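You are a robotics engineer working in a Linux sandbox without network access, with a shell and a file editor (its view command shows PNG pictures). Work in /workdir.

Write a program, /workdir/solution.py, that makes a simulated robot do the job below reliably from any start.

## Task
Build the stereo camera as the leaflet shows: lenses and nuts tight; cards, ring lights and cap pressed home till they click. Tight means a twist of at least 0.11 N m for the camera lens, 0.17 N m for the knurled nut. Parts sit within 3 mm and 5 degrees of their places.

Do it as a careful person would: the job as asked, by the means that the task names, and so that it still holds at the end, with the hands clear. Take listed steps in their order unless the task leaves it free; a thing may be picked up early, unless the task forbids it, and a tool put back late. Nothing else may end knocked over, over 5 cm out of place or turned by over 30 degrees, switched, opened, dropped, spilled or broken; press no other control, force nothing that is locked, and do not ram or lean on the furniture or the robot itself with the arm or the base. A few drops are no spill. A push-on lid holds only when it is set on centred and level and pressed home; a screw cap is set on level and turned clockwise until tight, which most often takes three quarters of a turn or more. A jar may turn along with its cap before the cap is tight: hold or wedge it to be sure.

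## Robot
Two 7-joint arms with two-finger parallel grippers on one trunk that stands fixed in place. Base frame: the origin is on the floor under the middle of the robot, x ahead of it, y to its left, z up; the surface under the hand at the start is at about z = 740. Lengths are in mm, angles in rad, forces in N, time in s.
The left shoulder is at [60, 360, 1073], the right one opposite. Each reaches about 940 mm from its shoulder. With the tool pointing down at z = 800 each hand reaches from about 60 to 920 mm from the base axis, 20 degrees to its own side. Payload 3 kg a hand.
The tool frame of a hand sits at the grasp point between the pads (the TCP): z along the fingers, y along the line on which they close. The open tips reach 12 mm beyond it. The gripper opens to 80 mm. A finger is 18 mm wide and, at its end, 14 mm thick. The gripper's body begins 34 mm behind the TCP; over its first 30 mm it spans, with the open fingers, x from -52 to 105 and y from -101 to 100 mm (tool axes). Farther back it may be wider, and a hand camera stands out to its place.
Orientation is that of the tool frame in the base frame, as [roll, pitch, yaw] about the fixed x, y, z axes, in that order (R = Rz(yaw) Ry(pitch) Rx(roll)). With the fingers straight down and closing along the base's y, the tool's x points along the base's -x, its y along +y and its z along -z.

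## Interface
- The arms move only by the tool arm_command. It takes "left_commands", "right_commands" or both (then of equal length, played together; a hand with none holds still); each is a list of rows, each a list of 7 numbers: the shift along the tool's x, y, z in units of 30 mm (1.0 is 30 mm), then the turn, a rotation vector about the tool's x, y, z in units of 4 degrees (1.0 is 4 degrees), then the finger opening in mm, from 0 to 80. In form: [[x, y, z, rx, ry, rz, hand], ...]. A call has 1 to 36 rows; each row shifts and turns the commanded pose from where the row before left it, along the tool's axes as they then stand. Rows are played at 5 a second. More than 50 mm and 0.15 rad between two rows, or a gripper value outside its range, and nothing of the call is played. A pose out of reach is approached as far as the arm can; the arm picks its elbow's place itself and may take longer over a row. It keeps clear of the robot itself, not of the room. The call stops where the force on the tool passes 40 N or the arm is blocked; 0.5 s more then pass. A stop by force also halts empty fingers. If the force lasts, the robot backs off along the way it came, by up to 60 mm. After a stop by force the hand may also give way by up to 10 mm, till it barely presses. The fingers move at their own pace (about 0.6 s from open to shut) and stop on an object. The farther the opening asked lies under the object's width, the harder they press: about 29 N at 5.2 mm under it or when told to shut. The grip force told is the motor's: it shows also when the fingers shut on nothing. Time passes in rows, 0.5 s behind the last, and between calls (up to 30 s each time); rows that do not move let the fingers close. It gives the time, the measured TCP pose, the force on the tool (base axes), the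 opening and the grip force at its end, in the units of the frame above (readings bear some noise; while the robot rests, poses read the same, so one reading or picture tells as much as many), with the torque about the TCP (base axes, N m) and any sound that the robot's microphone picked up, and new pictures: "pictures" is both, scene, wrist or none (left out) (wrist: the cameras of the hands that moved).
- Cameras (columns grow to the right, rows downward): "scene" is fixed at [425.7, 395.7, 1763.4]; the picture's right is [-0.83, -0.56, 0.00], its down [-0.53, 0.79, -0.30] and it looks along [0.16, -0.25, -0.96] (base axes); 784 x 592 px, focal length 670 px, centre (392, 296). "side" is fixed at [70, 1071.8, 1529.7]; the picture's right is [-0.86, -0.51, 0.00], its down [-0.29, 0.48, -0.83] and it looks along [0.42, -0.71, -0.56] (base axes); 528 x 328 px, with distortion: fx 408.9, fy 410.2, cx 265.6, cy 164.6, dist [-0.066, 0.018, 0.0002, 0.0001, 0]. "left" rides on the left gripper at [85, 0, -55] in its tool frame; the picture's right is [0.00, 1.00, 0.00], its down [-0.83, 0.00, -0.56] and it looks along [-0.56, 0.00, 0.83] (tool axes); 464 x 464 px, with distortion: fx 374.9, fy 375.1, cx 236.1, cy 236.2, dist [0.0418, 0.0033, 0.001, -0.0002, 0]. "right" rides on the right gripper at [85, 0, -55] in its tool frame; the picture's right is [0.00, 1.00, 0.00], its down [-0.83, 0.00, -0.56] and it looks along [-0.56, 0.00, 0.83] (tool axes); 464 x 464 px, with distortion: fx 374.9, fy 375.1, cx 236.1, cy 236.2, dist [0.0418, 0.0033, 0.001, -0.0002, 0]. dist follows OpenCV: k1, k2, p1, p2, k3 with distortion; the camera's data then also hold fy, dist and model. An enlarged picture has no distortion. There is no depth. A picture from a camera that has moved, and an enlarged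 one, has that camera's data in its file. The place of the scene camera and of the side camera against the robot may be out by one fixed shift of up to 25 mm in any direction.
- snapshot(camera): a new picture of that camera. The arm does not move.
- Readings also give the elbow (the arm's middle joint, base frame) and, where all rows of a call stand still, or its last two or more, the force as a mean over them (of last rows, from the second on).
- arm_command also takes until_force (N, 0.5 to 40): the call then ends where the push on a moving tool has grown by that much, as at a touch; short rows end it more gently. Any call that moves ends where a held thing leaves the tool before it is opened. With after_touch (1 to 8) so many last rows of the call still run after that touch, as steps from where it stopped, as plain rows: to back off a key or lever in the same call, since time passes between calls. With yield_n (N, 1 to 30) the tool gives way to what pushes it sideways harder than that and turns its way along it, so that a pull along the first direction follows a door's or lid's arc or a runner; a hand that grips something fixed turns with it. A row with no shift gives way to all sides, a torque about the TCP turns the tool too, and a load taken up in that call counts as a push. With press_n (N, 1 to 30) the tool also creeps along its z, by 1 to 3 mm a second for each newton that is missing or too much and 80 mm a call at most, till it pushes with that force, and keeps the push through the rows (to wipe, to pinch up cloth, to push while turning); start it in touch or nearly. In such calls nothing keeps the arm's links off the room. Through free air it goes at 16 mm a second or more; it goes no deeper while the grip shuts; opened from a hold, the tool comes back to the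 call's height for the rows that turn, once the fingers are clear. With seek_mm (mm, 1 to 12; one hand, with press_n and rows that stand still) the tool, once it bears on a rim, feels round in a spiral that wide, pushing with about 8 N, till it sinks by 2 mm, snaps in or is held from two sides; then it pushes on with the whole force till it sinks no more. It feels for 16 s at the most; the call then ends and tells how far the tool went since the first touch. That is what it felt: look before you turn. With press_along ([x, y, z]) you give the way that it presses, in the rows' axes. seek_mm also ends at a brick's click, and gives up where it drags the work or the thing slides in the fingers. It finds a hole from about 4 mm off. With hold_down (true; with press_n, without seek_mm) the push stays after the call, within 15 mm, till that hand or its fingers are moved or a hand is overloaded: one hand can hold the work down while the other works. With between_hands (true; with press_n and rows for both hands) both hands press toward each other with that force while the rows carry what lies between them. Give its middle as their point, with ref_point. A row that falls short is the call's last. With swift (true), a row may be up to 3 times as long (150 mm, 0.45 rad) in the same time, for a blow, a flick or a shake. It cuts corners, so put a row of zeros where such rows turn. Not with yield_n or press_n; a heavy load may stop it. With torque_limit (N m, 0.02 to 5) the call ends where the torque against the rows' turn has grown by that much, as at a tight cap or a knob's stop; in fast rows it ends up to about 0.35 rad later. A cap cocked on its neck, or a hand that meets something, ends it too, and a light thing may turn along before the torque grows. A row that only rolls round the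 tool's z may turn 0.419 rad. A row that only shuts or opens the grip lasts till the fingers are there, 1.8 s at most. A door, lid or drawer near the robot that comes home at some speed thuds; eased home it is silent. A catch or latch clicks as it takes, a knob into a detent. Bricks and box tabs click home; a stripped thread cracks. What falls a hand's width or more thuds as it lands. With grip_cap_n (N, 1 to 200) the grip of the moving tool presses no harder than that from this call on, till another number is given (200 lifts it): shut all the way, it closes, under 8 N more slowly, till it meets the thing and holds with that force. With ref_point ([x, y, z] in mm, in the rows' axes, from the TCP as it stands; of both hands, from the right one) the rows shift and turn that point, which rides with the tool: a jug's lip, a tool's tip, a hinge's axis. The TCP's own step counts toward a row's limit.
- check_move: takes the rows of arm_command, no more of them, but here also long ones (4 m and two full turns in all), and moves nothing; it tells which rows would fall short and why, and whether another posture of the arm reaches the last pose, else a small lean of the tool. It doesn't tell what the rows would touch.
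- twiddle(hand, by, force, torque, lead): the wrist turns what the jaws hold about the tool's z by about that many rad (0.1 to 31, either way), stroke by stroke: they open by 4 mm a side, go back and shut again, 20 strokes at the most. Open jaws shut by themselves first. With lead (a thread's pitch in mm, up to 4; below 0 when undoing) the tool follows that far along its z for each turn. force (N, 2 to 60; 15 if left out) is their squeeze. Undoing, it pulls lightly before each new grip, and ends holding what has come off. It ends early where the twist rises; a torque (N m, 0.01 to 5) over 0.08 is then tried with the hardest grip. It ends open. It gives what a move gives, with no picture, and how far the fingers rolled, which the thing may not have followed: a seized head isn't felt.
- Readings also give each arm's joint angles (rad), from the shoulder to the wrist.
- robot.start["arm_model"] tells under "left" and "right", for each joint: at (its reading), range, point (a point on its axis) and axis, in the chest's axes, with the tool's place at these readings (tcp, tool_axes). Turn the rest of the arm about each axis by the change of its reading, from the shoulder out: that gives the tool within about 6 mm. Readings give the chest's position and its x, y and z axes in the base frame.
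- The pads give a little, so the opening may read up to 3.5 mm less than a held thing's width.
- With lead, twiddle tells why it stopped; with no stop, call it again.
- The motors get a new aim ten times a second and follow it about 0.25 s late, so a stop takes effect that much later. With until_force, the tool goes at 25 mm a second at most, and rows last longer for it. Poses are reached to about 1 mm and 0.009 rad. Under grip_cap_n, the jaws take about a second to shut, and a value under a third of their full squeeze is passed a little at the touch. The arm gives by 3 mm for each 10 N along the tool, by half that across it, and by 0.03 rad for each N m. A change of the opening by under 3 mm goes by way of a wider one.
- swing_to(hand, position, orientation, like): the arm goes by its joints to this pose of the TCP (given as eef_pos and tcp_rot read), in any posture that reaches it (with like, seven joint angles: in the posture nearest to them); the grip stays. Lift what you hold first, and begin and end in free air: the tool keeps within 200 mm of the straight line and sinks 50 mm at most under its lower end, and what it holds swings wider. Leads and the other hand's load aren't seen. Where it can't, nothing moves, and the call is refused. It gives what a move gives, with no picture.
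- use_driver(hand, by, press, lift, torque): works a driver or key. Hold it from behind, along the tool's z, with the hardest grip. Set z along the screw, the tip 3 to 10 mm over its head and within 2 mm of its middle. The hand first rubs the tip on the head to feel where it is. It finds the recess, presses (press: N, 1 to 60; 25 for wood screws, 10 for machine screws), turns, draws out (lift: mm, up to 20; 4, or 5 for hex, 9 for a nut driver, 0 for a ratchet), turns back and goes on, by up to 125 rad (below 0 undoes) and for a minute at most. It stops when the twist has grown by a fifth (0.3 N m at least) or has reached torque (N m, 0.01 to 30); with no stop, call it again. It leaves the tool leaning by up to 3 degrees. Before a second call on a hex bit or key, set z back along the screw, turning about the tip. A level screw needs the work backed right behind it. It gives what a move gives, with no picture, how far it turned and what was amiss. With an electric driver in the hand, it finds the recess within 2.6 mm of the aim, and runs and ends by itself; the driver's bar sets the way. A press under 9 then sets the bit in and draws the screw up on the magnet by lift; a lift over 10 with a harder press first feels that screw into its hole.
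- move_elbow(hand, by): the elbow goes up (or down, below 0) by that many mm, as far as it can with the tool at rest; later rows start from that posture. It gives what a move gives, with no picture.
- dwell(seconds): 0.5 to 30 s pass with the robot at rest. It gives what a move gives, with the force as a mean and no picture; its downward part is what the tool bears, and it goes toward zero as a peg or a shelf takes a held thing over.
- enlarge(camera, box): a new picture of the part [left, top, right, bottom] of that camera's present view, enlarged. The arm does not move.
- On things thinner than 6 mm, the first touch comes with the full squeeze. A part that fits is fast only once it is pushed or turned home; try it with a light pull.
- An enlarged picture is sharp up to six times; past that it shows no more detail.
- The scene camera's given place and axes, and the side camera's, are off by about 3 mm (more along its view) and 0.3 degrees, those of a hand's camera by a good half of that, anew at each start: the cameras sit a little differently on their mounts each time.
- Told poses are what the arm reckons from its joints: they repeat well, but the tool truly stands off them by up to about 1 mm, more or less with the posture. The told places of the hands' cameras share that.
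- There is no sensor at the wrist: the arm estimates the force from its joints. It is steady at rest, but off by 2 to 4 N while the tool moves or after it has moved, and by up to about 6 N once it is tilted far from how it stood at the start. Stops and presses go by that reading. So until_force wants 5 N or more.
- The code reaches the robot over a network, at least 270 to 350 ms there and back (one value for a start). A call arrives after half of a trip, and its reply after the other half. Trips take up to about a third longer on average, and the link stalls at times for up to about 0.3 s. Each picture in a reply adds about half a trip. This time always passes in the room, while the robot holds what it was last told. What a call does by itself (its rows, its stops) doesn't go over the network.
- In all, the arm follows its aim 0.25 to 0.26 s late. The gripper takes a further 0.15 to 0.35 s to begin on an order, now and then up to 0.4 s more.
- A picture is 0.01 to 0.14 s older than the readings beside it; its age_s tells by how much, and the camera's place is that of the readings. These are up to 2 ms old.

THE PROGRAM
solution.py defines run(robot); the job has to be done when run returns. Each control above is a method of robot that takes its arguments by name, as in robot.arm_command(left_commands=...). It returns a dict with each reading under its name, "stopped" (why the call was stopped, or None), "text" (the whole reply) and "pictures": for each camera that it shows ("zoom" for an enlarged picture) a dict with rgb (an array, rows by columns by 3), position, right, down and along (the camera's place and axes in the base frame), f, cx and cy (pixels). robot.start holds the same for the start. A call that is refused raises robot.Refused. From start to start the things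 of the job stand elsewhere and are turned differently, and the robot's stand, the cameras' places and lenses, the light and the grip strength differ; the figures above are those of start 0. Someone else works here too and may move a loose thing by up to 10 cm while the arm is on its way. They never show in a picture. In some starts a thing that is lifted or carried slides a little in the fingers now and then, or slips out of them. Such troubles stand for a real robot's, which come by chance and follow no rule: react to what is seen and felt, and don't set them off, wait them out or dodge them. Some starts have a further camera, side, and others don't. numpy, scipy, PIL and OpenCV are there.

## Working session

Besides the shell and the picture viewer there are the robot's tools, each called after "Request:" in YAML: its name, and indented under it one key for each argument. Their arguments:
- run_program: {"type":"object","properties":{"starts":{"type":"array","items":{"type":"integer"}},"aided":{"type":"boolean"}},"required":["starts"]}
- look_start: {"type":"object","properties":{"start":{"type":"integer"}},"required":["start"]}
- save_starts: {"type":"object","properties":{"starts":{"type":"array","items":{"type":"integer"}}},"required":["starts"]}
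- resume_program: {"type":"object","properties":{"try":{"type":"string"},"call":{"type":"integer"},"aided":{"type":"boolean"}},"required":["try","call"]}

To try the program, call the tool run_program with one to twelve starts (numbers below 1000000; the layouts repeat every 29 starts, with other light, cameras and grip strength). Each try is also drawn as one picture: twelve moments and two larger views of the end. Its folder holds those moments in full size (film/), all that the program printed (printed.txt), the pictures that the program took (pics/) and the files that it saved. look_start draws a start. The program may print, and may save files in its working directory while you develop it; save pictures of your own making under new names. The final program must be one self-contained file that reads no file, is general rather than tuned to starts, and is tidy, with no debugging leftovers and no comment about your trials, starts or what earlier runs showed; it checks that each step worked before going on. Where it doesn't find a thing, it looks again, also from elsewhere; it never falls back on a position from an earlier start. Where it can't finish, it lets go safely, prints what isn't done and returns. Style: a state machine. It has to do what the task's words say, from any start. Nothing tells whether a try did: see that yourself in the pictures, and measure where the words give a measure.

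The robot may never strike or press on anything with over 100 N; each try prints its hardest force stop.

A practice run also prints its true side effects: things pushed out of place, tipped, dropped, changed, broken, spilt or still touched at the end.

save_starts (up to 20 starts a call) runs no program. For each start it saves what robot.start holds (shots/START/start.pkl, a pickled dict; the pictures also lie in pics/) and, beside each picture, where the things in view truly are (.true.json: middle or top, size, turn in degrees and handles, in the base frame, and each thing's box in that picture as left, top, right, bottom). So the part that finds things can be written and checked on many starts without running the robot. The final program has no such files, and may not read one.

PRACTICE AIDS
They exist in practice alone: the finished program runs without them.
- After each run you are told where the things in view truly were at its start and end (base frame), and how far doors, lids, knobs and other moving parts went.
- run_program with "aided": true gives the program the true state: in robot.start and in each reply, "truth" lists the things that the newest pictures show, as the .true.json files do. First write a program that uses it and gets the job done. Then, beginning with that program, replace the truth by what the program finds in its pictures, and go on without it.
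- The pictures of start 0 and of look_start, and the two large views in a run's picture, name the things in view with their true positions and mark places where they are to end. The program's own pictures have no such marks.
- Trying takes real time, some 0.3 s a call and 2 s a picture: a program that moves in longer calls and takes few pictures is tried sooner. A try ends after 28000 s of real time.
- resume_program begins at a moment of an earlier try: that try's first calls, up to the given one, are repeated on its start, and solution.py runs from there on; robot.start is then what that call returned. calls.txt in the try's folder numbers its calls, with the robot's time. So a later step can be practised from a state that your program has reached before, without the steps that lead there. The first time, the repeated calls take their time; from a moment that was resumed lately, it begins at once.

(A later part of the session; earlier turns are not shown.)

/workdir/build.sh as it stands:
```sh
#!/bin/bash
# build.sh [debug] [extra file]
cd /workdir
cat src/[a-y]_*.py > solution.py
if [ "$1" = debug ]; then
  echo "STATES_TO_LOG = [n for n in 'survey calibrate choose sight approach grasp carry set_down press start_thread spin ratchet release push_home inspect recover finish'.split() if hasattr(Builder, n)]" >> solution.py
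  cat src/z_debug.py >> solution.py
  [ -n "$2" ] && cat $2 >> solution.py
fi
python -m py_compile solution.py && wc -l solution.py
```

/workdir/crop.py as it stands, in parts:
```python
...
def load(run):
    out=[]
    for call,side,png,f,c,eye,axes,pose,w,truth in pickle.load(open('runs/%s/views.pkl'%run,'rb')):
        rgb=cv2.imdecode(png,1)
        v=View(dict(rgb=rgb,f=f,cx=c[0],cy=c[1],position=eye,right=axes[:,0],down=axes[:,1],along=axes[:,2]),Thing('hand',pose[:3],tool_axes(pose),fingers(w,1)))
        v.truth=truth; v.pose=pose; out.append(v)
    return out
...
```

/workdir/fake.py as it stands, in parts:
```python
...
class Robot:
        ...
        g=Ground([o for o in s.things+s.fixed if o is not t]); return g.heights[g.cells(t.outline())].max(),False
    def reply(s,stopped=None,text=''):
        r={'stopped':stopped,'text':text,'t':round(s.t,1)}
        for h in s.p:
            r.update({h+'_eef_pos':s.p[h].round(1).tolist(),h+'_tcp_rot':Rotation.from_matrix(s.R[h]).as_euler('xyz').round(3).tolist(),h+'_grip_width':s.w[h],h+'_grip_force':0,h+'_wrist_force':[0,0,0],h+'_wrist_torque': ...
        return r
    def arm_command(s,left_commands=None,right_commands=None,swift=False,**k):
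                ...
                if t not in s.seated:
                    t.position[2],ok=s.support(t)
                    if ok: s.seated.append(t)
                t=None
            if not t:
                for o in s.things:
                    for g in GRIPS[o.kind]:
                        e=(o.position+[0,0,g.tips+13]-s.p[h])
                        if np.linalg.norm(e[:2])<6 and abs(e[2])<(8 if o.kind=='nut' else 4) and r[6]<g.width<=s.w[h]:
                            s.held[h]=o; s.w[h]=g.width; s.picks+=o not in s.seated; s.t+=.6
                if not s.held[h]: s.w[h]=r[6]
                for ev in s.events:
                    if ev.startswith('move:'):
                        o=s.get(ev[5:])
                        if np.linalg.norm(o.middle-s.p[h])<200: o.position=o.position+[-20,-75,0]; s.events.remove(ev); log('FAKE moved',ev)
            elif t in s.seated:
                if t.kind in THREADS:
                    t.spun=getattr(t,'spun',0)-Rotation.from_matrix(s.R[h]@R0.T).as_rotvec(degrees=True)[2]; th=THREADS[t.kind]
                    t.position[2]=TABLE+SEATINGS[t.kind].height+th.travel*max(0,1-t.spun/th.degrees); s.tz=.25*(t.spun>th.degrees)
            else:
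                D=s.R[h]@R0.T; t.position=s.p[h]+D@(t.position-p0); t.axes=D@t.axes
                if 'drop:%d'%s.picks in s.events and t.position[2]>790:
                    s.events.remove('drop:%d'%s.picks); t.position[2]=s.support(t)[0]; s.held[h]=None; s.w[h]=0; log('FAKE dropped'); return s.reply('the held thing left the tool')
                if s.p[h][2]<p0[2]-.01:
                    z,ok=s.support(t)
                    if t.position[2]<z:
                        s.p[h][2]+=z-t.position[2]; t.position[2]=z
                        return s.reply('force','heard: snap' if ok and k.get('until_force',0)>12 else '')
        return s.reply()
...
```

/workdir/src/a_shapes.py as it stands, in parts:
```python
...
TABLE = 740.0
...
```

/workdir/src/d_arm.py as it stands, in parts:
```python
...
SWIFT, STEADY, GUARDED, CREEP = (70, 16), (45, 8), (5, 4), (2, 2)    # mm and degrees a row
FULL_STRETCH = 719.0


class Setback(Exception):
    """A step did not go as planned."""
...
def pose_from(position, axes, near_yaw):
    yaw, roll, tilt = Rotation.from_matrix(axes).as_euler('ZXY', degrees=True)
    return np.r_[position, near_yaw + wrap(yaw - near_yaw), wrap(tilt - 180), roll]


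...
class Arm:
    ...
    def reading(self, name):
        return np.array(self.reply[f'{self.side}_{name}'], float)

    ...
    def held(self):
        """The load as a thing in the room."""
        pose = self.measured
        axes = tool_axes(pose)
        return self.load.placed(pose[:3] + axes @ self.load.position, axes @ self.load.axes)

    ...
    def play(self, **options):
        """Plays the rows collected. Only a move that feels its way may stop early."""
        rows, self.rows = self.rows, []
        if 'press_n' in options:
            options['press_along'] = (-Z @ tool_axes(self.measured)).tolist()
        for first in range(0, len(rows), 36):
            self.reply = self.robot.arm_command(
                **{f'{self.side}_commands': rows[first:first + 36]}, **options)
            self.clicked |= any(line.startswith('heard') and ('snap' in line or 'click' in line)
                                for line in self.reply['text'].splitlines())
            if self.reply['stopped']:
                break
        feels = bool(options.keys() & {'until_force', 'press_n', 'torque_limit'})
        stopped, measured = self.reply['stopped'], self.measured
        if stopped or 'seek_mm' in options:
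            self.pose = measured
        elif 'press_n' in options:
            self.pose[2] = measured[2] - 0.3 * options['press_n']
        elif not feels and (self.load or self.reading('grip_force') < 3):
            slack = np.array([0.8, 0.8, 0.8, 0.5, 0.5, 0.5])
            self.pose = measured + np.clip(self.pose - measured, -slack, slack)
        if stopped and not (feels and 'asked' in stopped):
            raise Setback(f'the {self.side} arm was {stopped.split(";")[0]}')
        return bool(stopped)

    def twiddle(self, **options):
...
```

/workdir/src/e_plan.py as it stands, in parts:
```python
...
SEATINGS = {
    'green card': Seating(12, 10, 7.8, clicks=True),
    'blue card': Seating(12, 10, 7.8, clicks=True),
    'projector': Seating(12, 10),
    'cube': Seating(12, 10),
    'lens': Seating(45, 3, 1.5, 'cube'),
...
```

```bash
cd /workdir && python - <<'E'
import re
p='src/d_arm.py'; s=open(p).read()
s=s.replace("""        if stopped and not (feels and 'asked' in stopped):
            raise Setback(f'the {self.side} arm was {stopped.split(";")[0]}')
        return bool(stopped)
""","""        if self.load and self.reading('grip_width') < 4:
            raise Setback(f'the {self.load.kind} has left the fingers')
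        if stopped and (not feels or any(word in stopped for word in MISHAPS)):
            raise Setback(f'the {self.side} arm was {stopped.split(";")[0]}')
        return bool(stopped)
""")
s=s.replace("FULL_STRETCH = 719.0\n","FULL_STRETCH = 719.0\nMISHAPS = ('left the tool', 'passed its limit', 'blocked')\n")
open(p,'w').write(s)
p='fake.py'; s=open(p).read()
s=s.replace("h+'_grip_force':0,","h+'_grip_force':25*bool(s.held[h]),h+'_joint angles':[0]*6+[s.q7(h)],")
s=s.replace("    def reply(s,","""    def q7(s,h):
        sh=np.array([60,360 if h=='left' else -360]); b=np.degrees(np.arctan2(*(s.p[h][:2]-sh)[::-1]))
        y=pose_from(s.p[h],s.R[h],b-(45 if h=='left' else -45))[3]; return float(np.radians(b-y))
    def twiddle(s,hand,**k):
        t=s.held[hand]; s.t+=40; t.position[2]=TABLE+SEATINGS[t.kind].height; s.held[hand]=None; s.w[hand]=45
        r=s.reply('stopped: the twist at the wrist rose to the torque asked for'); r['fingers rolled']=1; r['strokes']=1; return r
    def reply(s,""")
s=s.replace("t.position[2]=TABLE+SEATINGS[t.kind].height+th.travel*max(0,1-t.spun/th.degrees); s.tz=.25*(t.spun>th.degrees)",
"deg=360*th.travel/th.pitch; t.position[2]=TABLE+SEATINGS[t.kind].height+th.travel*max(0,1-t.spun/deg)\n                    if t.spun>deg and 'torque_limit' in k: return s.reply('the torque grew by the amount asked')")
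s=s.replace("return s.reply('force',","return s.reply('force asked',")
s=s.replace("abs(e[2])<(8 if o.kind=='nut' else 4)","abs(e[2])<(9 if o.kind=='nut' else 4)")
open(p,'w').write(s)
E
./build.sh debug && time python fake.py 0 && grep -v "^   \. " /tmp/fk0/log.txt | grep -E "^!!|plan|end" | cut -c1-200
```

```text
1671 solution.py
seated 13 t 739.8000000000196
   plan left green card step 9.7 [725.05, 410.01, 784.0, 0.06, 0.0, 0.0] -> [558.31, 143.48, 791.0, -0.99, 0.0, 0.0] cost 0.36 cpu 0.08
   plan left blue card step 9.7 [724.99, 470.02, 784.0, 0.05, 0.0, 0.0] -> [559.81, 218.48, 790.93, -1.02, 0.0, 0.0] cost 0.32 cpu 0.03
   plan left projector step 33.8 [831.08, 428.05, 778.38, -129.32, 10.0, 0.0] -> [559.15, 180.9, 790.25, -91.05, 10.0, 0.0] cost 0.96 cpu 0.02
   plan left cube step 29.7 [592.08, 382.0, 765.0, -31.23, 0.0, 0.0] -> [557.62, 106.0, 776.78, -91.0, 0.0, 0.0] cost 0.1 cpu 0.03
   plan left cube step 29.7 [844.04, 499.03, 766.38, -21.79, -10.0, 0.0] -> [560.26, 255.73, 778.25, -91.0, -10.0, 0.0] cost 1.44 cpu 0.02
   plan right lens step 29.2 [752.06, -197.03, 772.5, 60.0, 0.0, 0.0] -> [557.63, 105.94, 817.4, 129.0, 0.0, 0.0] cost 0.14 cpu 0.07
   plan right lens relocate 29.2 [605.0, -233.03, 772.5, 60.0, 0.0, 0.0] -> [460.0, 136.0, 772.5, 30.0, 0.0, 0.0] cost 8.57 cpu 0.24
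   plan left lens step 29.2 [460.04, 135.97, 772.5, -15.0, 0.0, 0.0] -> [560.22, 255.98, 817.37, -20.99, 0.0, 0.0] cost 0.35 cpu 0.06
   plan left hood step 53.8 [774.05, 220.97, 805.0, -112.99, 0.0, 0.0] -> [558.92, 181.01, 816.98, -91.02, 0.0, 0.0] cost 0.28 cpu 0.01
   plan left nut relocate 24.2 [571.98, 481.04, 754.5, -30.0, 0.0, 0.0] -> [604.0, -104.0, 754.5, -90.0, 0.0, 0.0] cost 16.27 cpu 0.62
   plan right nut step 24.2 [604.02, -104.02, 757.23, 60.01, -26.0, 0.0] -> [556.39, 39.89, 774.12, 126.97, -26.0, 0.0] cost 8.25 cpu 0.09
   plan left nut step 24.2 [658.91, 308.12, 757.23, -90.0, -26.0, 0.0] -> [561.28, 322.12, 774.14, -52.99, -26.0, 0.0] cost 8.53 cpu 0.04
   plan right filter step 33.1 [702.01, -49.01, 758.5, 75.0, 0.0, 0.0] -> [557.89, 105.76, 848.41, 89.02, 0.0, 0.0] cost 0.02 cpu 0.08
   plan right filter step 33.1 [801.96, -45.06, 759.88, 30.0, -10.0, 0.0] -> [560.35, 256.18, 849.4, 58.97, -10.0, 0.0] cost 1.83 cpu 0.03
   plan left ring light step 53.4 [490.89, -152.05, 755.5, -90.0, 0.0, 0.0] -> [557.87, 106.14, 845.11, -76.0, 0.0, 0.0] cost 0.03 cpu 0.09
   plan left ring light step 53.4 [537.97, -27.85, 755.5, -60.0, 0.0, 0.0] -> [560.52, 255.67, 845.02, -61.09, 0.0, 0.0] cost 0.09 cpu 0.05
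   plan right cap step 29.0 [645.97, -2.05, 755.0, 75.0, 0.0, 0.0] -> [558.8, 180.69, 844.82, 88.9, 0.0, 0.0] cost 0.02 cpu 0.05
end 739.8 15
real	0m50.556s
user	1m29.050s
sys	0m0.796s
```

Request:
run_program:
  starts: [0,1,2,3,4,5,6,8,9,10,11,12]
  aided: true

```text
start 0: the program ran to its end; ended at 149 s after 86 calls; force stops 0; side effects: none; picture: runs/017_start0/film.png
truly, at the start (base frame, mm): camera base middle [559.0, 181.0, 752.0], turned 89.0 degrees; camera cube middle [592.0, 382.0, 759.0], turned 149.0 degrees; camera cube middle [844.0, 499.0, 759.0], turned -112.0 degrees; pattern projector middle [831.0, 428.0, 771.0], turned -128.0 degrees; camera hood middle [774.0, 221.0, 782.0], turned -113.0 degrees; lens filter middle [802.0, -45.0, 747.0], turned -93.0 degrees; lens filter middle [702.0, -49.0, 747.0], turned 156.0 degrees; image card middle [725.0, 410.0, 769.0], turned -90.0 degrees; power card middle [725.0, 470.0, 769.0], turned -90.0 degrees; camera lens middle [605.0, -233.0, 755.0], turned -65.0 degrees; camera lens middle [752.0, -197.0, 755.0], turned 3.0 degrees; knurled nut middle [572.0, 481.0, 748.0], turned 138.0 degrees; ring light middle [538.0, -28.0, 749.0], turned -76.0 degrees; knurled nut middle [659.0, 308.0, 748.0], turned -15.0 degrees; ring light middle [491.0, -152.0, 749.0], turned -33.0 degrees; projector cap middle [646.0, -2.0, 747.0], turned 78.0 degrees
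truly, at the end (base frame, mm): camera base middle [559.0, 181.0, 752.0], turned 89.0 degrees; camera cube middle [592.0, 382.0, 759.0], turned 149.0 degrees; camera cube middle [844.0, 499.0, 759.0], turned -112.0 degrees; pattern projector middle [831.0, 428.0, 771.0], turned -128.0 degrees; camera hood middle [774.0, 221.0, 782.0], turned -113.0 degrees; lens filter middle [802.0, -45.0, 747.0], turned -93.0 degrees; lens filter middle [702.0, -49.0, 747.0], turned 156.0 degrees; image card middle [725.0, 410.0, 769.0], turned -90.0 degrees; power card middle [725.0, 470.0, 769.0], turned -90.0 degrees; camera lens middle [605.0, -233.0, 755.0], turned -65.0 degrees; camera lens middle [752.0, -197.0, 755.0], turned 3.0 degrees; knurled nut middle [572.0, 481.0, 748.0], turned 138.0 degrees; ring light middle [538.0, -28.0, 749.0], turned -76.0 degrees; knurled nut middle [659.0, 308.0, 748.0], turned -15.0 degrees; ring light middle [491.0, -152.0, 749.0], turned -33.0 degrees; projector cap middle [646.0, -2.0, 747.0], turned 78.0 degrees
Setback: the base is not where it was
Setback: the base is not where it was
Setback: the base is not where it was
Setback: the right arm fell short
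Not done: green card
Not done: blue card
Not done: projector
Not done: cube
Not done: cube
Not done: lens
Not done: lens
Not done: hood
Not done: nut
Not done: nut
Not done: filter
Not done: filter
Not done: ring light
Not done: ring light
Not done: cap

start 1: the program ran to its end; ended at 339 s after 168 calls; force stops 0; side effects: none; picture: runs/017_start1/film.png
truly, at the start (base frame, mm): camera base middle [579.0, 223.0, 752.0], turned -87.0 degrees; camera cube middle [739.0, 367.0, 759.0], turned 5.0 degrees; camera cube middle [534.0, 567.0, 759.0], turned 133.0 degrees; pattern projector middle [539.0, 668.0, 771.0], turned 151.0 degrees; camera hood middle [720.0, 2.0, 782.0], turned -91.0 degrees; lens filter middle [818.0, 131.0, 747.0], turned -40.0 degrees; lens filter middle [519.0, -41.0, 747.0], turned -117.0 degrees; image card middle [725.0, 460.0, 769.0], turned -90.0 degrees; power card middle [725.0, 520.0, 769.0], turned -90.0 degrees; camera lens middle [826.0, 33.0, 755.0], turned 159.0 degrees; camera lens middle [456.0, 168.0, 755.0], turned 81.0 degrees; knurled nut middle [484.0, 420.0, 748.0], turned 57.0 degrees; ring light middle [782.0, -244.0, 749.0], turned -115.0 degrees; knurled nut middle [694.0, 584.0, 748.0], turned 165.0 degrees; ring light middle [523.0, -132.0, 749.0], turned 70.0 degrees; projector cap middle [705.0, -215.0, 747.0], turned 65.0 degrees
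truly, at the end (base frame, mm): camera base middle [578.0, 222.0, 752.0], turned -87.0 degrees; camera cube middle [711.0, 367.0, 755.0], turned 18.0 degrees; camera cube middle [574.0, 298.0, 771.0], turned 93.0 degrees; pattern projector middle [578.0, 223.0, 783.0], turned 93.0 degrees; camera hood middle [720.0, 2.0, 782.0], turned -91.0 degrees; lens filter middle [818.0, 131.0, 747.0], turned -40.0 degrees; lens filter middle [519.0, -41.0, 747.0], turned -117.0 degrees; image card middle [576.0, 260.0, 776.0], turned -87.0 degrees; power card middle [580.0, 185.0, 776.0], turned -86.0 degrees; camera lens middle [826.0, 33.0, 755.0], turned 159.0 degrees; camera lens middle [456.0, 168.0, 755.0], turned 81.0 degrees; knurled nut middle [484.0, 420.0, 748.0], turned 57.0 degrees; ring light middle [782.0, -244.0, 749.0], turned -115.0 degrees; knurled nut middle [694.0, 584.0, 748.0], turned 165.0 degrees; ring light middle [523.0, -132.0, 749.0], turned 70.0 degrees; projector cap middle [705.0, -215.0, 747.0], turned 65.0 degrees
Setback: the projector has left the fingers
Setback: the cube has left the fingers
Setback: the cube is not where it was
Setback: the cube is not where it was
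Setback: the cube is not where it was
Not done: cube
Not done: lens
Not done: lens
Not done: hood
Not done: nut
Not done: nut
Not done: filter
Not done: filter
Not done: ring light
Not done: ring light
Not done: cap

start 2: the program ran to its end; ended at 370 s after 152 calls; force stops 0; side effects: none; picture: runs/017_start2/film.png
truly, at the start (base frame, mm): camera base middle [703.0, 86.0, 752.0], turned -89.0 degrees; camera cube middle [531.0, 439.0, 759.0], turned -112.0 degrees; camera cube middle [557.0, 523.0, 759.0], turned 86.0 degrees; pattern projector middle [741.0, 450.0, 771.0], turned -24.0 degrees; camera hood middle [847.0, 64.0, 782.0], turned -91.0 degrees; lens filter middle [569.0, -230.0, 747.0], turned -91.0 degrees; lens filter middle [550.0, -300.0, 747.0], turned -125.0 degrees; image card middle [775.0, 310.0, 769.0], turned -90.0 degrees; power card middle [775.0, 370.0, 769.0], turned -90.0 degrees; camera lens middle [541.0, -55.0, 755.0], turned -29.0 degrees; camera lens middle [508.0, -214.0, 755.0], turned -115.0 degrees; knurled nut middle [837.0, 401.0, 748.0], turned -95.0 degrees; ring light middle [762.0, -423.0, 749.0], turned 72.0 degrees; knurled nut middle [612.0, 341.0, 748.0], turned -93.0 degrees; ring light middle [775.0, -268.0, 749.0], turned 12.0 degrees; projector cap middle [685.0, -223.0, 747.0], turned 111.0 degrees
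truly, at the end (base frame, mm): camera base middle [703.0, 86.0, 752.0], turned -89.0 degrees; camera cube middle [701.0, 161.0, 771.0], turned -178.0 degrees; camera cube middle [704.0, 12.0, 771.0], turned 1.0 degrees; pattern projector middle [702.0, 86.0, 783.0], turned -89.0 degrees; camera hood middle [847.0, 64.0, 782.0], turned -91.0 degrees; lens filter middle [569.0, -230.0, 747.0], turned -91.0 degrees; lens filter middle [550.0, -300.0, 747.0], turned -125.0 degrees; image card middle [702.0, 124.0, 776.0], turned -89.0 degrees; power card middle [703.0, 48.0, 776.0], turned -89.0 degrees; camera lens middle [701.0, 161.0, 801.0], turned 43.0 degrees; camera lens middle [508.0, -214.0, 755.0], turned -115.0 degrees; knurled nut middle [837.0, 401.0, 748.0], turned -95.0 degrees; ring light middle [762.0, -423.0, 749.0], turned 72.0 degrees; knurled nut middle [612.0, 341.0, 748.0], turned -93.0 degrees; ring light middle [775.0, -268.0, 749.0], turned 12.0 degrees; projector cap middle [685.0, -223.0, 747.0], turned 111.0 degrees
Setback: the cube is not where it was
Setback: the left arm fell short
Setback: the left arm fell short
Setback: the left arm fell short
Setback: the left arm fell short
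Setback: the left arm fell short
Setback: the left arm fell short
Setback: the left arm fell short
Not done: lens
Not done: lens
Not done: hood
Not done: nut
Not done: nut
Not done: filter
Not done: filter
Not done: ring light
Not done: ring light
Not done: cap

start 3: the program ran to its end; ended at 402 s after 155 calls; force stops 0; side effects: none; picture: runs/017_start3/film.png
truly, at the start (base frame, mm): camera base middle [591.0, 198.0, 752.0], turned -96.0 degrees; camera cube middle [864.0, 449.0, 759.0], turned 157.0 degrees; camera cube middle [725.0, 677.0, 759.0], turned -170.0 degrees; pattern projector middle [493.0, 385.0, 771.0], turned 2.0 degrees; camera hood middle [843.0, 155.0, 782.0], turned 85.0 degrees; lens filter middle [730.0, 53.0, 747.0], turned 167.0 degrees; lens filter middle [764.0, 169.0, 747.0], turned -10.0 degrees; image card middle [725.0, 460.0, 769.0], turned -90.0 degrees; power card middle [725.0, 520.0, 769.0], turned -90.0 degrees; camera lens middle [549.0, -56.0, 755.0], turned -124.0 degrees; camera lens middle [545.0, -132.0, 755.0], turned -147.0 degrees; knurled nut middle [617.0, 564.0, 748.0], turned 39.0 degrees; ring light middle [488.0, 155.0, 749.0], turned -101.0 degrees; knurled nut middle [684.0, 357.0, 748.0], turned -124.0 degrees; ring light middle [478.0, 19.0, 749.0], turned -121.0 degrees; projector cap middle [640.0, -150.0, 747.0], turned -90.0 degrees
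truly, at the end (base frame, mm): camera base middle [589.0, 196.0, 752.0], turned -96.0 degrees; camera cube middle [581.0, 121.0, 771.0], turned 175.0 degrees; camera cube middle [597.0, 271.0, 771.0], turned 83.0 degrees; pattern projector middle [589.0, 196.0, 783.0], turned -96.0 degrees; camera hood middle [843.0, 155.0, 782.0], turned 85.0 degrees; lens filter middle [730.0, 53.0, 747.0], turned 167.0 degrees; lens filter middle [764.0, 169.0, 747.0], turned -10.0 degrees; image card middle [593.0, 234.0, 776.0], turned -96.0 degrees; power card middle [585.0, 158.0, 776.0], turned -96.0 degrees; camera lens middle [597.0, 271.0, 801.0], turned -43.0 degrees; camera lens middle [545.0, -132.0, 755.0], turned -147.0 degrees; knurled nut middle [617.0, 564.0, 748.0], turned 39.0 degrees; ring light middle [488.0, 155.0, 749.0], turned -101.0 degrees; knurled nut middle [684.0, 357.0, 748.0], turned -124.0 degrees; ring light middle [478.0, 19.0, 749.0], turned -121.0 degrees; projector cap middle [640.0, -150.0, 747.0], turned -90.0 degrees
Setback: the left arm fell short
Setback: the left arm fell short
Setback: the left arm fell short
Setback: the left arm fell short
Setback: the left arm fell short
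Setback: the left arm fell short
Setback: the left arm fell short
Not done: lens
Not done: lens
Not done: hood
Not done: nut
Not done: nut
Not done: filter
Not done: filter
Not done: ring light
Not done: ring light
Not done: cap

start 4: the program ran to its end; ended at 347 s after 137 calls; force stops 0; side effects: none; picture: runs/017_start4/film.png
truly, at the start (base frame, mm): camera base middle [680.0, 50.0, 752.0], turned -90.0 degrees; camera cube middle [547.0, 12.0, 759.0], turned 135.0 degrees; camera cube middle [636.0, 334.0, 759.0], turned -175.0 degrees; pattern projector middle [875.0, 328.0, 771.0], turned -141.0 degrees; camera hood middle [864.0, 83.0, 782.0], turned -73.0 degrees; lens filter middle [683.0, -404.0, 747.0], turned -171.0 degrees; lens filter middle [669.0, -210.0, 747.0], turned -12.0 degrees; image card middle [775.0, 310.0, 769.0], turned -90.0 degrees; power card middle [775.0, 370.0, 769.0], turned -90.0 degrees; camera lens middle [605.0, 16.0, 755.0], turned 44.0 degrees; camera lens middle [585.0, -290.0, 755.0], turned -11.0 degrees; knurled nut middle [550.0, 181.0, 748.0], turned 39.0 degrees; ring light middle [553.0, -78.0, 749.0], turned 178.0 degrees; knurled nut middle [908.0, 389.0, 748.0], turned 93.0 degrees; ring light middle [835.0, -240.0, 749.0], turned -14.0 degrees; projector cap middle [727.0, -197.0, 747.0], turned 31.0 degrees
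truly, at the end (base frame, mm): camera base middle [680.0, 50.0, 752.0], turned -90.0 degrees; camera cube middle [680.0, -26.0, 771.0], turned -180.0 degrees; camera cube middle [679.0, 125.0, 771.0], turned -178.0 degrees; pattern projector middle [680.0, 50.0, 783.0], turned -90.0 degrees; camera hood middle [864.0, 83.0, 782.0], turned -73.0 degrees; lens filter middle [683.0, -404.0, 747.0], turned -171.0 degrees; lens filter middle [669.0, -210.0, 747.0], turned -12.0 degrees; image card middle [679.0, 88.0, 776.0], turned -90.0 degrees; power card middle [680.0, 12.0, 776.0], turned -90.0 degrees; camera lens middle [679.0, 125.0, 801.0], turned 25.0 degrees; camera lens middle [585.0, -290.0, 755.0], turned -11.0 degrees; knurled nut middle [550.0, 181.0, 748.0], turned 39.0 degrees; ring light middle [553.0, -78.0, 749.0], turned 178.0 degrees; knurled nut middle [908.0, 389.0, 748.0], turned 93.0 degrees; ring light middle [835.0, -240.0, 749.0], turned -14.0 degrees; projector cap middle [727.0, -197.0, 747.0], turned 31.0 degrees
Setback: the left arm fell short
Setback: the left arm fell short
Setback: the left arm fell short
Setback: the left arm fell short
Setback: the left arm fell short
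Setback: the left arm fell short
Setback: the left arm fell short
Not done: lens
Not done: lens
Not done: hood
Not done: nut
Not done: nut
Not done: filter
Not done: filter
Not done: ring light
Not done: ring light
Not done: cap

start 5: the program ran to its end; ended at 531 s after 223 calls; force stops 0; side effects: none; picture: runs/017_start5/film.png
truly, at the start (base frame, mm): camera base middle [640.0, 46.0, 752.0], turned 82.0 degrees; camera cube middle [778.0, 406.0, 759.0], turned 46.0 degrees; camera cube middle [915.0, 325.0, 759.0], turned -58.0 degrees; pattern projector middle [682.0, 251.0, 771.0], turned -87.0 degrees; camera hood middle [841.0, 36.0, 782.0], turned -97.0 degrees; lens filter middle [616.0, -188.0, 747.0], turned 40.0 degrees; lens filter middle [738.0, 3.0, 747.0], turned 10.0 degrees; image card middle [825.0, 260.0, 769.0], turned -90.0 degrees; power card middle [825.0, 320.0, 769.0], turned -90.0 degrees; camera lens middle [800.0, -221.0, 755.0], turned -117.0 degrees; camera lens middle [586.0, -406.0, 755.0], turned -70.0 degrees; knurled nut middle [877.0, 420.0, 748.0], turned -68.0 degrees; ring light middle [735.0, -242.0, 749.0], turned -3.0 degrees; knurled nut middle [679.0, 369.0, 748.0], turned -94.0 degrees; ring light middle [781.0, -326.0, 749.0], turned -88.0 degrees; projector cap middle [856.0, -396.0, 747.0], turned 87.0 degrees
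truly, at the end (base frame, mm): camera base middle [641.0, 46.0, 752.0], turned 81.0 degrees; camera cube middle [629.0, -28.0, 771.0], turned -7.0 degrees; camera cube middle [652.0, 120.0, 771.0], turned 171.0 degrees; pattern projector middle [641.0, 46.0, 783.0], turned -99.0 degrees; camera hood middle [888.0, -38.0, 782.0], turned -98.0 degrees; lens filter middle [616.0, -188.0, 747.0], turned 40.0 degrees; lens filter middle [738.0, 3.0, 747.0], turned 10.0 degrees; image card middle [635.0, 8.0, 776.0], turned -98.0 degrees; power card middle [646.0, 83.0, 776.0], turned -99.0 degrees; camera lens middle [629.0, -28.0, 801.0], turned -50.0 degrees; camera lens middle [630.0, -28.0, 832.0], turned 7.0 degrees; knurled nut middle [877.0, 420.0, 748.0], turned -68.0 degrees; ring light middle [735.0, -242.0, 749.0], turned -3.0 degrees; knurled nut middle [679.0, 369.0, 748.0], turned -94.0 degrees; ring light middle [781.0, -326.0, 749.0], turned -88.0 degrees; projector cap middle [856.0, -396.0, 747.0], turned 87.0 degrees
Setback: the lens does not sit in its place
Setback: the base is not where it was
Setback: the base is not where it was
Setback: the base is not where it was
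Not done: lens
Not done: lens
Not done: hood
Not done: nut
Not done: nut
Not done: filter
Not done: filter
Not done: ring light
Not done: ring light
Not done: cap

start 6: the program did not end by itself; ended at 48 s after 27 calls; force stops 0; side effects: none; picture: runs/017_start6/film.png
truly, at the start (base frame, mm): camera base middle [716.0, 170.0, 752.0], turned -178.0 degrees; camera cube middle [514.0, 407.0, 759.0], turned 66.0 degrees; camera cube middle [601.0, 447.0, 759.0], turned -44.0 degrees; pattern projector middle [643.0, 344.0, 771.0], turned 155.0 degrees; camera hood middle [817.0, -89.0, 782.0], turned 99.0 degrees; lens filter middle [488.0, 7.0, 747.0], turned 92.0 degrees; lens filter middle [616.0, -167.0, 747.0], turned -4.0 degrees; image card middle [725.0, 360.0, 769.0], turned -90.0 degrees; power card middle [725.0, 420.0, 769.0], turned -90.0 degrees; camera lens middle [551.0, -66.0, 755.0], turned -111.0 degrees; camera lens middle [550.0, -283.0, 755.0], turned 61.0 degrees; knurled nut middle [584.0, 506.0, 748.0], turned 40.0 degrees; ring light middle [630.0, -65.0, 749.0], turned 41.0 degrees; knurled nut middle [674.0, 274.0, 748.0], turned 1.0 degrees; ring light middle [704.0, -332.0, 749.0], turned 106.0 degrees; projector cap middle [477.0, -165.0, 747.0], turned -136.0 degrees
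truly, at the end (base frame, mm): camera base middle [716.0, 170.0, 752.0], turned -178.0 degrees; camera cube middle [514.0, 407.0, 759.0], turned 66.0 degrees; camera cube middle [601.0, 447.0, 759.0], turned -44.0 degrees; pattern projector middle [643.0, 344.0, 771.0], turned 155.0 degrees; camera hood middle [817.0, -89.0, 782.0], turned 99.0 degrees; lens filter middle [488.0, 7.0, 747.0], turned 92.0 degrees; lens filter middle [616.0, -167.0, 747.0], turned -4.0 degrees; image card middle [725.0, 360.0, 769.0], turned -90.0 degrees; power card middle [725.0, 420.0, 769.0], turned -90.0 degrees; camera lens middle [551.0, -66.0, 755.0], turned -111.0 degrees; camera lens middle [550.0, -283.0, 755.0], turned 61.0 degrees; knurled nut middle [584.0, 506.0, 748.0], turned 40.0 degrees; ring light middle [630.0, -65.0, 749.0], turned 41.0 degrees; knurled nut middle [674.0, 274.0, 748.0], turned 1.0 degrees; ring light middle [704.0, -332.0, 749.0], turned 106.0 degrees; projector cap middle [477.0, -165.0, 747.0], turned -136.0 degrees

start 8: the program ran to its end; ended at 146 s after 81 calls; force stops 0; side effects: none; picture: runs/017_start8/film.png
truly, at the start (base frame, mm): camera base middle [614.0, -142.0, 752.0], turned -94.0 degrees; camera cube middle [624.0, 348.0, 759.0], turned -110.0 degrees; camera cube middle [520.0, 47.0, 759.0], turned -130.0 degrees; pattern projector middle [538.0, 282.0, 771.0], turned 38.0 degrees; camera hood middle [771.0, 80.0, 782.0], turned 78.0 degrees; lens filter middle [510.0, -438.0, 747.0], turned 97.0 degrees; lens filter middle [552.0, -381.0, 747.0], turned -16.0 degrees; image card middle [725.0, 260.0, 769.0], turned -90.0 degrees; power card middle [725.0, 320.0, 769.0], turned -90.0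 degrees; camera lens middle [782.0, -344.0, 755.0], turned -113.0 degrees; camera lens middle [745.0, -226.0, 755.0], turned 177.0 degrees; knurled nut middle [522.0, 170.0, 748.0], turned 152.0 degrees; ring light middle [507.0, -53.0, 749.0], turned 25.0 degrees; knurled nut middle [735.0, 405.0, 748.0], turned 177.0 degrees; ring light middle [808.0, -280.0, 749.0], turned 178.0 degrees; projector cap middle [699.0, -347.0, 747.0], turned -3.0 degrees
truly, at the end (base frame, mm): camera base middle [613.0, -143.0, 752.0], turned -94.0 degrees; camera cube middle [624.0, 348.0, 759.0], turned -110.0 degrees; camera cube middle [520.0, 47.0, 759.0], turned -130.0 degrees; pattern projector middle [538.0, 282.0, 771.0], turned 38.0 degrees; camera hood middle [771.0, 80.0, 782.0], turned 78.0 degrees; lens filter middle [510.0, -438.0, 747.0], turned 97.0 degrees; lens filter middle [552.0, -381.0, 747.0], turned -16.0 degrees; image card middle [616.0, -105.0, 776.0], turned -95.0 degrees; power card middle [556.0, 103.0, 745.0], turned 81.0 degrees; camera lens middle [782.0, -344.0, 755.0], turned -113.0 degrees; camera lens middle [745.0, -226.0, 755.0], turned 177.0 degrees; knurled nut middle [522.0, 170.0, 748.0], turned 152.0 degrees; ring light middle [507.0, -53.0, 749.0], turned 25.0 degrees; knurled nut middle [735.0, 405.0, 748.0], turned 177.0 degrees; ring light middle [808.0, -280.0, 749.0], turned 178.0 degrees; projector cap middle [699.0, -347.0, 747.0], turned -3.0 degrees
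Setback: the blue card has left the fingers
Setback: there is no way to fetch a blue card
Not done: blue card
Not done: projector
Not done: cube
Not done: cube
Not done: lens
Not done: lens
Not done: hood
Not done: nut
Not done: nut
Not done: filter
Not done: filter
Not done: ring light
Not done: ring light
Not done: cap

start 9: the program ran to its end; ended at 485 s after 196 calls; force stops 0; side effects: none; picture: runs/017_start9/film.png
truly, at the start (base frame, mm): camera base middle [727.0, 103.0, 752.0], turned -89.0 degrees; camera cube middle [509.0, 408.0, 759.0], turned 62.0 degrees; camera cube middle [635.0, 236.0, 759.0], turned 81.0 degrees; pattern projector middle [568.0, 277.0, 771.0], turned 129.0 degrees; camera hood middle [870.0, 221.0, 782.0], turned -95.0 degrees; lens filter middle [755.0, -116.0, 747.0], turned 58.0 degrees; lens filter middle [665.0, -158.0, 747.0], turned -170.0 degrees; image card middle [775.0, 410.0, 769.0], turned -90.0 degrees; power card middle [775.0, 470.0, 769.0], turned -90.0 degrees; camera lens middle [548.0, -296.0, 755.0], turned 178.0 degrees; camera lens middle [806.0, 12.0, 755.0], turned 153.0 degrees; knurled nut middle [523.0, 500.0, 748.0], turned 107.0 degrees; ring light middle [563.0, 49.0, 749.0], turned -155.0 degrees; knurled nut middle [714.0, 326.0, 748.0], turned -62.0 degrees; ring light middle [591.0, -121.0, 749.0], turned -137.0 degrees; projector cap middle [686.0, -280.0, 747.0], turned -56.0 degrees
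truly, at the end (base frame, mm): camera base middle [727.0, 103.0, 752.0], turned -89.0 degrees; camera cube middle [725.0, 178.0, 771.0], turned 3.0 degrees; camera cube middle [729.0, 29.0, 771.0], turned 92.0 degrees; pattern projector middle [727.0, 104.0, 783.0], turned 92.0 degrees; camera hood middle [872.0, 220.0, 782.0], turned -94.0 degrees; lens filter middle [755.0, -116.0, 747.0], turned 58.0 degrees; lens filter middle [665.0, -158.0, 747.0], turned -170.0 degrees; image card middle [738.0, 140.0, 780.0], turned 91.0 degrees; power card middle [728.0, 65.0, 776.0], turned -88.0 degrees; camera lens middle [725.0, 178.0, 801.0], turned -111.0 degrees; camera lens middle [806.0, 12.0, 755.0], turned 153.0 degrees; knurled nut middle [523.0, 500.0, 748.0], turned 107.0 degrees; ring light middle [563.0, 49.0, 749.0], turned -155.0 degrees; knurled nut middle [714.0, 326.0, 748.0], turned -62.0 degrees; ring light middle [591.0, -121.0, 749.0], turned -137.0 degrees; projector cap middle [686.0, -280.0, 747.0], turned -56.0 degrees
Setback: the green card has left the fingers
Setback: the lens has left the fingers
Setback: the left arm fell short
Setback: the left arm fell short
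Setback: the left arm fell short
Setback: the left arm fell short
Setback: the left arm fell short
Setback: the left arm fell short
Not done: lens
Not done: lens
Not done: hood
Not done: nut
Not done: nut
Not done: filter
Not done: filter
Not done: ring light
Not done: ring light
Not done: cap

start 10: the program ran to its end; ended at 1013 s after 353 calls; force stops 0; side effects: none; picture: runs/017_start10/film.png
truly, at the start (base frame, mm): camera base middle [589.0, 37.0, 752.0], turned -89.0 degrees; camera cube middle [578.0, 299.0, 759.0], turned -24.0 degrees; camera cube middle [454.0, 84.0, 759.0], turned 129.0 degrees; pattern projector middle [746.0, 287.0, 771.0], turned 178.0 degrees; camera hood middle [691.0, 72.0, 782.0], turned -87.0 degrees; lens filter middle [775.0, -12.0, 747.0], turned 100.0 degrees; lens filter middle [508.0, -6.0, 747.0], turned 142.0 degrees; image card middle [675.0, 310.0, 769.0], turned -90.0 degrees; power card middle [675.0, 370.0, 769.0], turned -90.0 degrees; camera lens middle [679.0, -324.0, 755.0], turned 136.0 degrees; camera lens middle [606.0, -253.0, 755.0], turned -80.0 degrees; knurled nut middle [493.0, 374.0, 748.0], turned 179.0 degrees; ring light middle [730.0, -150.0, 749.0], turned 12.0 degrees; knurled nut middle [651.0, 456.0, 748.0], turned -41.0 degrees; ring light middle [440.0, -120.0, 749.0], turned 150.0 degrees; projector cap middle [426.0, -27.0, 747.0], turned -173.0 degrees
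truly, at the end (base frame, mm): camera base middle [590.0, 36.0, 752.0], turned -91.0 degrees; camera cube middle [590.0, -39.0, 771.0], turned -91.0 degrees; camera cube middle [590.0, 111.0, 771.0], turned 89.0 degrees; pattern projector middle [590.0, 36.0, 783.0], turned 89.0 degrees; camera hood middle [590.0, 37.0, 794.0], turned -91.0 degrees; lens filter middle [591.0, 112.0, 837.0], turned 163.0 degrees; lens filter middle [588.0, -38.0, 837.0], turned -144.0 degrees; image card middle [590.0, 74.0, 776.0], turned -90.0 degrees; power card middle [590.0, -2.0, 776.0], turned -90.0 degrees; camera lens middle [590.0, 111.0, 801.0], turned -139.0 degrees; camera lens middle [590.0, -39.0, 801.0], turned -23.0 degrees; knurled nut middle [589.0, -104.0, 765.0], turned -141.0 degrees; ring light middle [589.0, -38.0, 839.0], turned 26.0 degrees; knurled nut middle [591.0, 176.0, 765.0], turned -96.0 degrees; ring light middle [591.0, 112.0, 839.0], turned 164.0 degrees; projector cap middle [590.0, 37.0, 838.0], turned -158.0 degrees
Setback: the cap does not sit in its place
Setback: there is no way to fetch a cap
Not done: cap

start 11: the program ran to its end; ended at 376 s after 153 calls; force stops 0; side effects: none; picture: runs/017_start11/film.png
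truly, at the start (base frame, mm): camera base middle [734.0, 41.0, 752.0], turned -90.0 degrees; camera cube middle [674.0, 356.0, 759.0], turned 101.0 degrees; camera cube middle [657.0, 152.0, 759.0], turned 107.0 degrees; pattern projector middle [921.0, 411.0, 771.0], turned -160.0 degrees; camera hood middle [882.0, 66.0, 782.0], turned 95.0 degrees; lens filter middle [628.0, -240.0, 747.0], turned 90.0 degrees; lens filter middle [600.0, -300.0, 747.0], turned -27.0 degrees; image card middle [825.0, 310.0, 769.0], turned -90.0 degrees; power card middle [825.0, 370.0, 769.0], turned -90.0 degrees; camera lens middle [717.0, -215.0, 755.0], turned 127.0 degrees; camera lens middle [867.0, -304.0, 755.0], turned 98.0 degrees; knurled nut middle [593.0, 172.0, 748.0], turned 101.0 degrees; ring light middle [617.0, -4.0, 749.0], turned 78.0 degrees; knurled nut middle [597.0, 252.0, 748.0], turned 45.0 degrees; ring light middle [825.0, -221.0, 749.0], turned -9.0 degrees; projector cap middle [787.0, -343.0, 747.0], turned 24.0 degrees
truly, at the end (base frame, mm): camera base middle [733.0, 42.0, 752.0], turned -90.0 degrees; camera cube middle [733.0, -33.0, 771.0], turned 89.0 degrees; camera cube middle [734.0, 117.0, 771.0], turned 91.0 degrees; pattern projector middle [733.0, 42.0, 783.0], turned 89.0 degrees; camera hood middle [882.0, 66.0, 782.0], turned 95.0 degrees; lens filter middle [628.0, -240.0, 747.0], turned 90.0 degrees; lens filter middle [600.0, -300.0, 747.0], turned -27.0 degrees; image card middle [734.0, 80.0, 776.0], turned -91.0 degrees; power card middle [733.0, 4.0, 776.0], turned -91.0 degrees; camera lens middle [734.0, 117.0, 801.0], turned -156.0 degrees; camera lens middle [867.0, -304.0, 755.0], turned 98.0 degrees; knurled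 nut middle [593.0, 172.0, 748.0], turned 101.0 degrees; ring light middle [617.0, -4.0, 749.0], turned 78.0 degrees; knurled nut middle [597.0, 252.0, 748.0], turned 45.0 degrees; ring light middle [825.0, -221.0, 749.0], turned -9.0 degrees; projector cap middle [787.0, -343.0, 747.0], turned 24.0 degrees
Setback: the left arm fell short
Setback: the left arm fell short
Setback: the left arm fell short
Setback: the left arm fell short
Setback: the left arm fell short
Setback: the left arm fell short
Setback: the left arm fell short
Not done: lens
Not done: lens
Not done: hood
Not done: nut
Not done: nut
Not done: filter
Not done: filter
Not done: ring light
Not done: ring light
Not done: cap

start 12: the program ran to its end; ended at 265 s after 139 calls; force stops 0; side effects: none; picture: runs/017_start12/film.png
truly, at the start (base frame, mm): camera base middle [603.0, 144.0, 752.0], turned -78.0 degrees; camera cube middle [730.0, 557.0, 759.0], turned -139.0 degrees; camera cube middle [619.0, 529.0, 759.0], turned 55.0 degrees; pattern projector middle [790.0, 507.0, 771.0], turned -126.0 degrees; camera hood middle [737.0, 93.0, 782.0], turned -98.0 degrees; lens filter middle [601.0, -304.0, 747.0], turned 175.0 degrees; lens filter middle [837.0, 59.0, 747.0], turned -157.0 degrees; image card middle [725.0, 410.0, 769.0], turned -90.0 degrees; power card middle [725.0, 470.0, 769.0], turned -90.0 degrees; camera lens middle [699.0, -150.0, 755.0], turned -83.0 degrees; camera lens middle [748.0, -235.0, 755.0], turned -31.0 degrees; knurled nut middle [474.0, 140.0, 748.0], turned 129.0 degrees; ring light middle [792.0, -130.0, 749.0], turned -115.0 degrees; knurled nut middle [691.0, 351.0, 748.0], turned -178.0 degrees; ring light middle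 [511.0, -119.0, 749.0], turned 92.0 degrees; projector cap middle [484.0, 52.0, 747.0], turned 50.0 degrees
truly, at the end (base frame, mm): camera base middle [602.0, 144.0, 752.0], turned -78.0 degrees; camera cube middle [716.0, 572.0, 759.0], turned -118.0 degrees; camera cube middle [619.0, 529.0, 759.0], turned 55.0 degrees; pattern projector middle [770.0, 583.0, 752.0], turned 73.0 degrees; camera hood middle [737.0, 93.0, 782.0], turned -98.0 degrees; lens filter middle [601.0, -304.0, 747.0], turned 175.0 degrees; lens filter middle [837.0, 59.0, 747.0], turned -157.0 degrees; image card middle [595.0, 181.0, 776.0], turned -78.0 degrees; power card middle [610.0, 107.0, 776.0], turned -78.0 degrees; camera lens middle [699.0, -150.0, 755.0], turned -83.0 degrees; camera lens middle [748.0, -235.0, 755.0], turned -31.0 degrees; knurled nut middle [474.0, 140.0, 748.0], turned 129.0 degrees; ring light middle [792.0, -130.0, 749.0], turned -115.0 degrees; knurled nut middle [691.0, 351.0, 748.0], turned -178.0 degrees; ring light middle [511.0, -119.0, 749.0], turned 92.0 degrees; projector cap middle [484.0, 52.0, 747.0], turned 50.0 degrees
Setback: the fingers missed the projector
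Setback: the projector has left the fingers
Setback: the projector is not where it was
Setback: the projector is not where it was
Not done: projector
Not done: cube
Not done: cube
Not done: lens
Not done: lens
Not done: hood
Not done: nut
Not done: nut
Not done: filter
Not done: filter
Not done: ring light
Not done: ring light
Not done: cap
```

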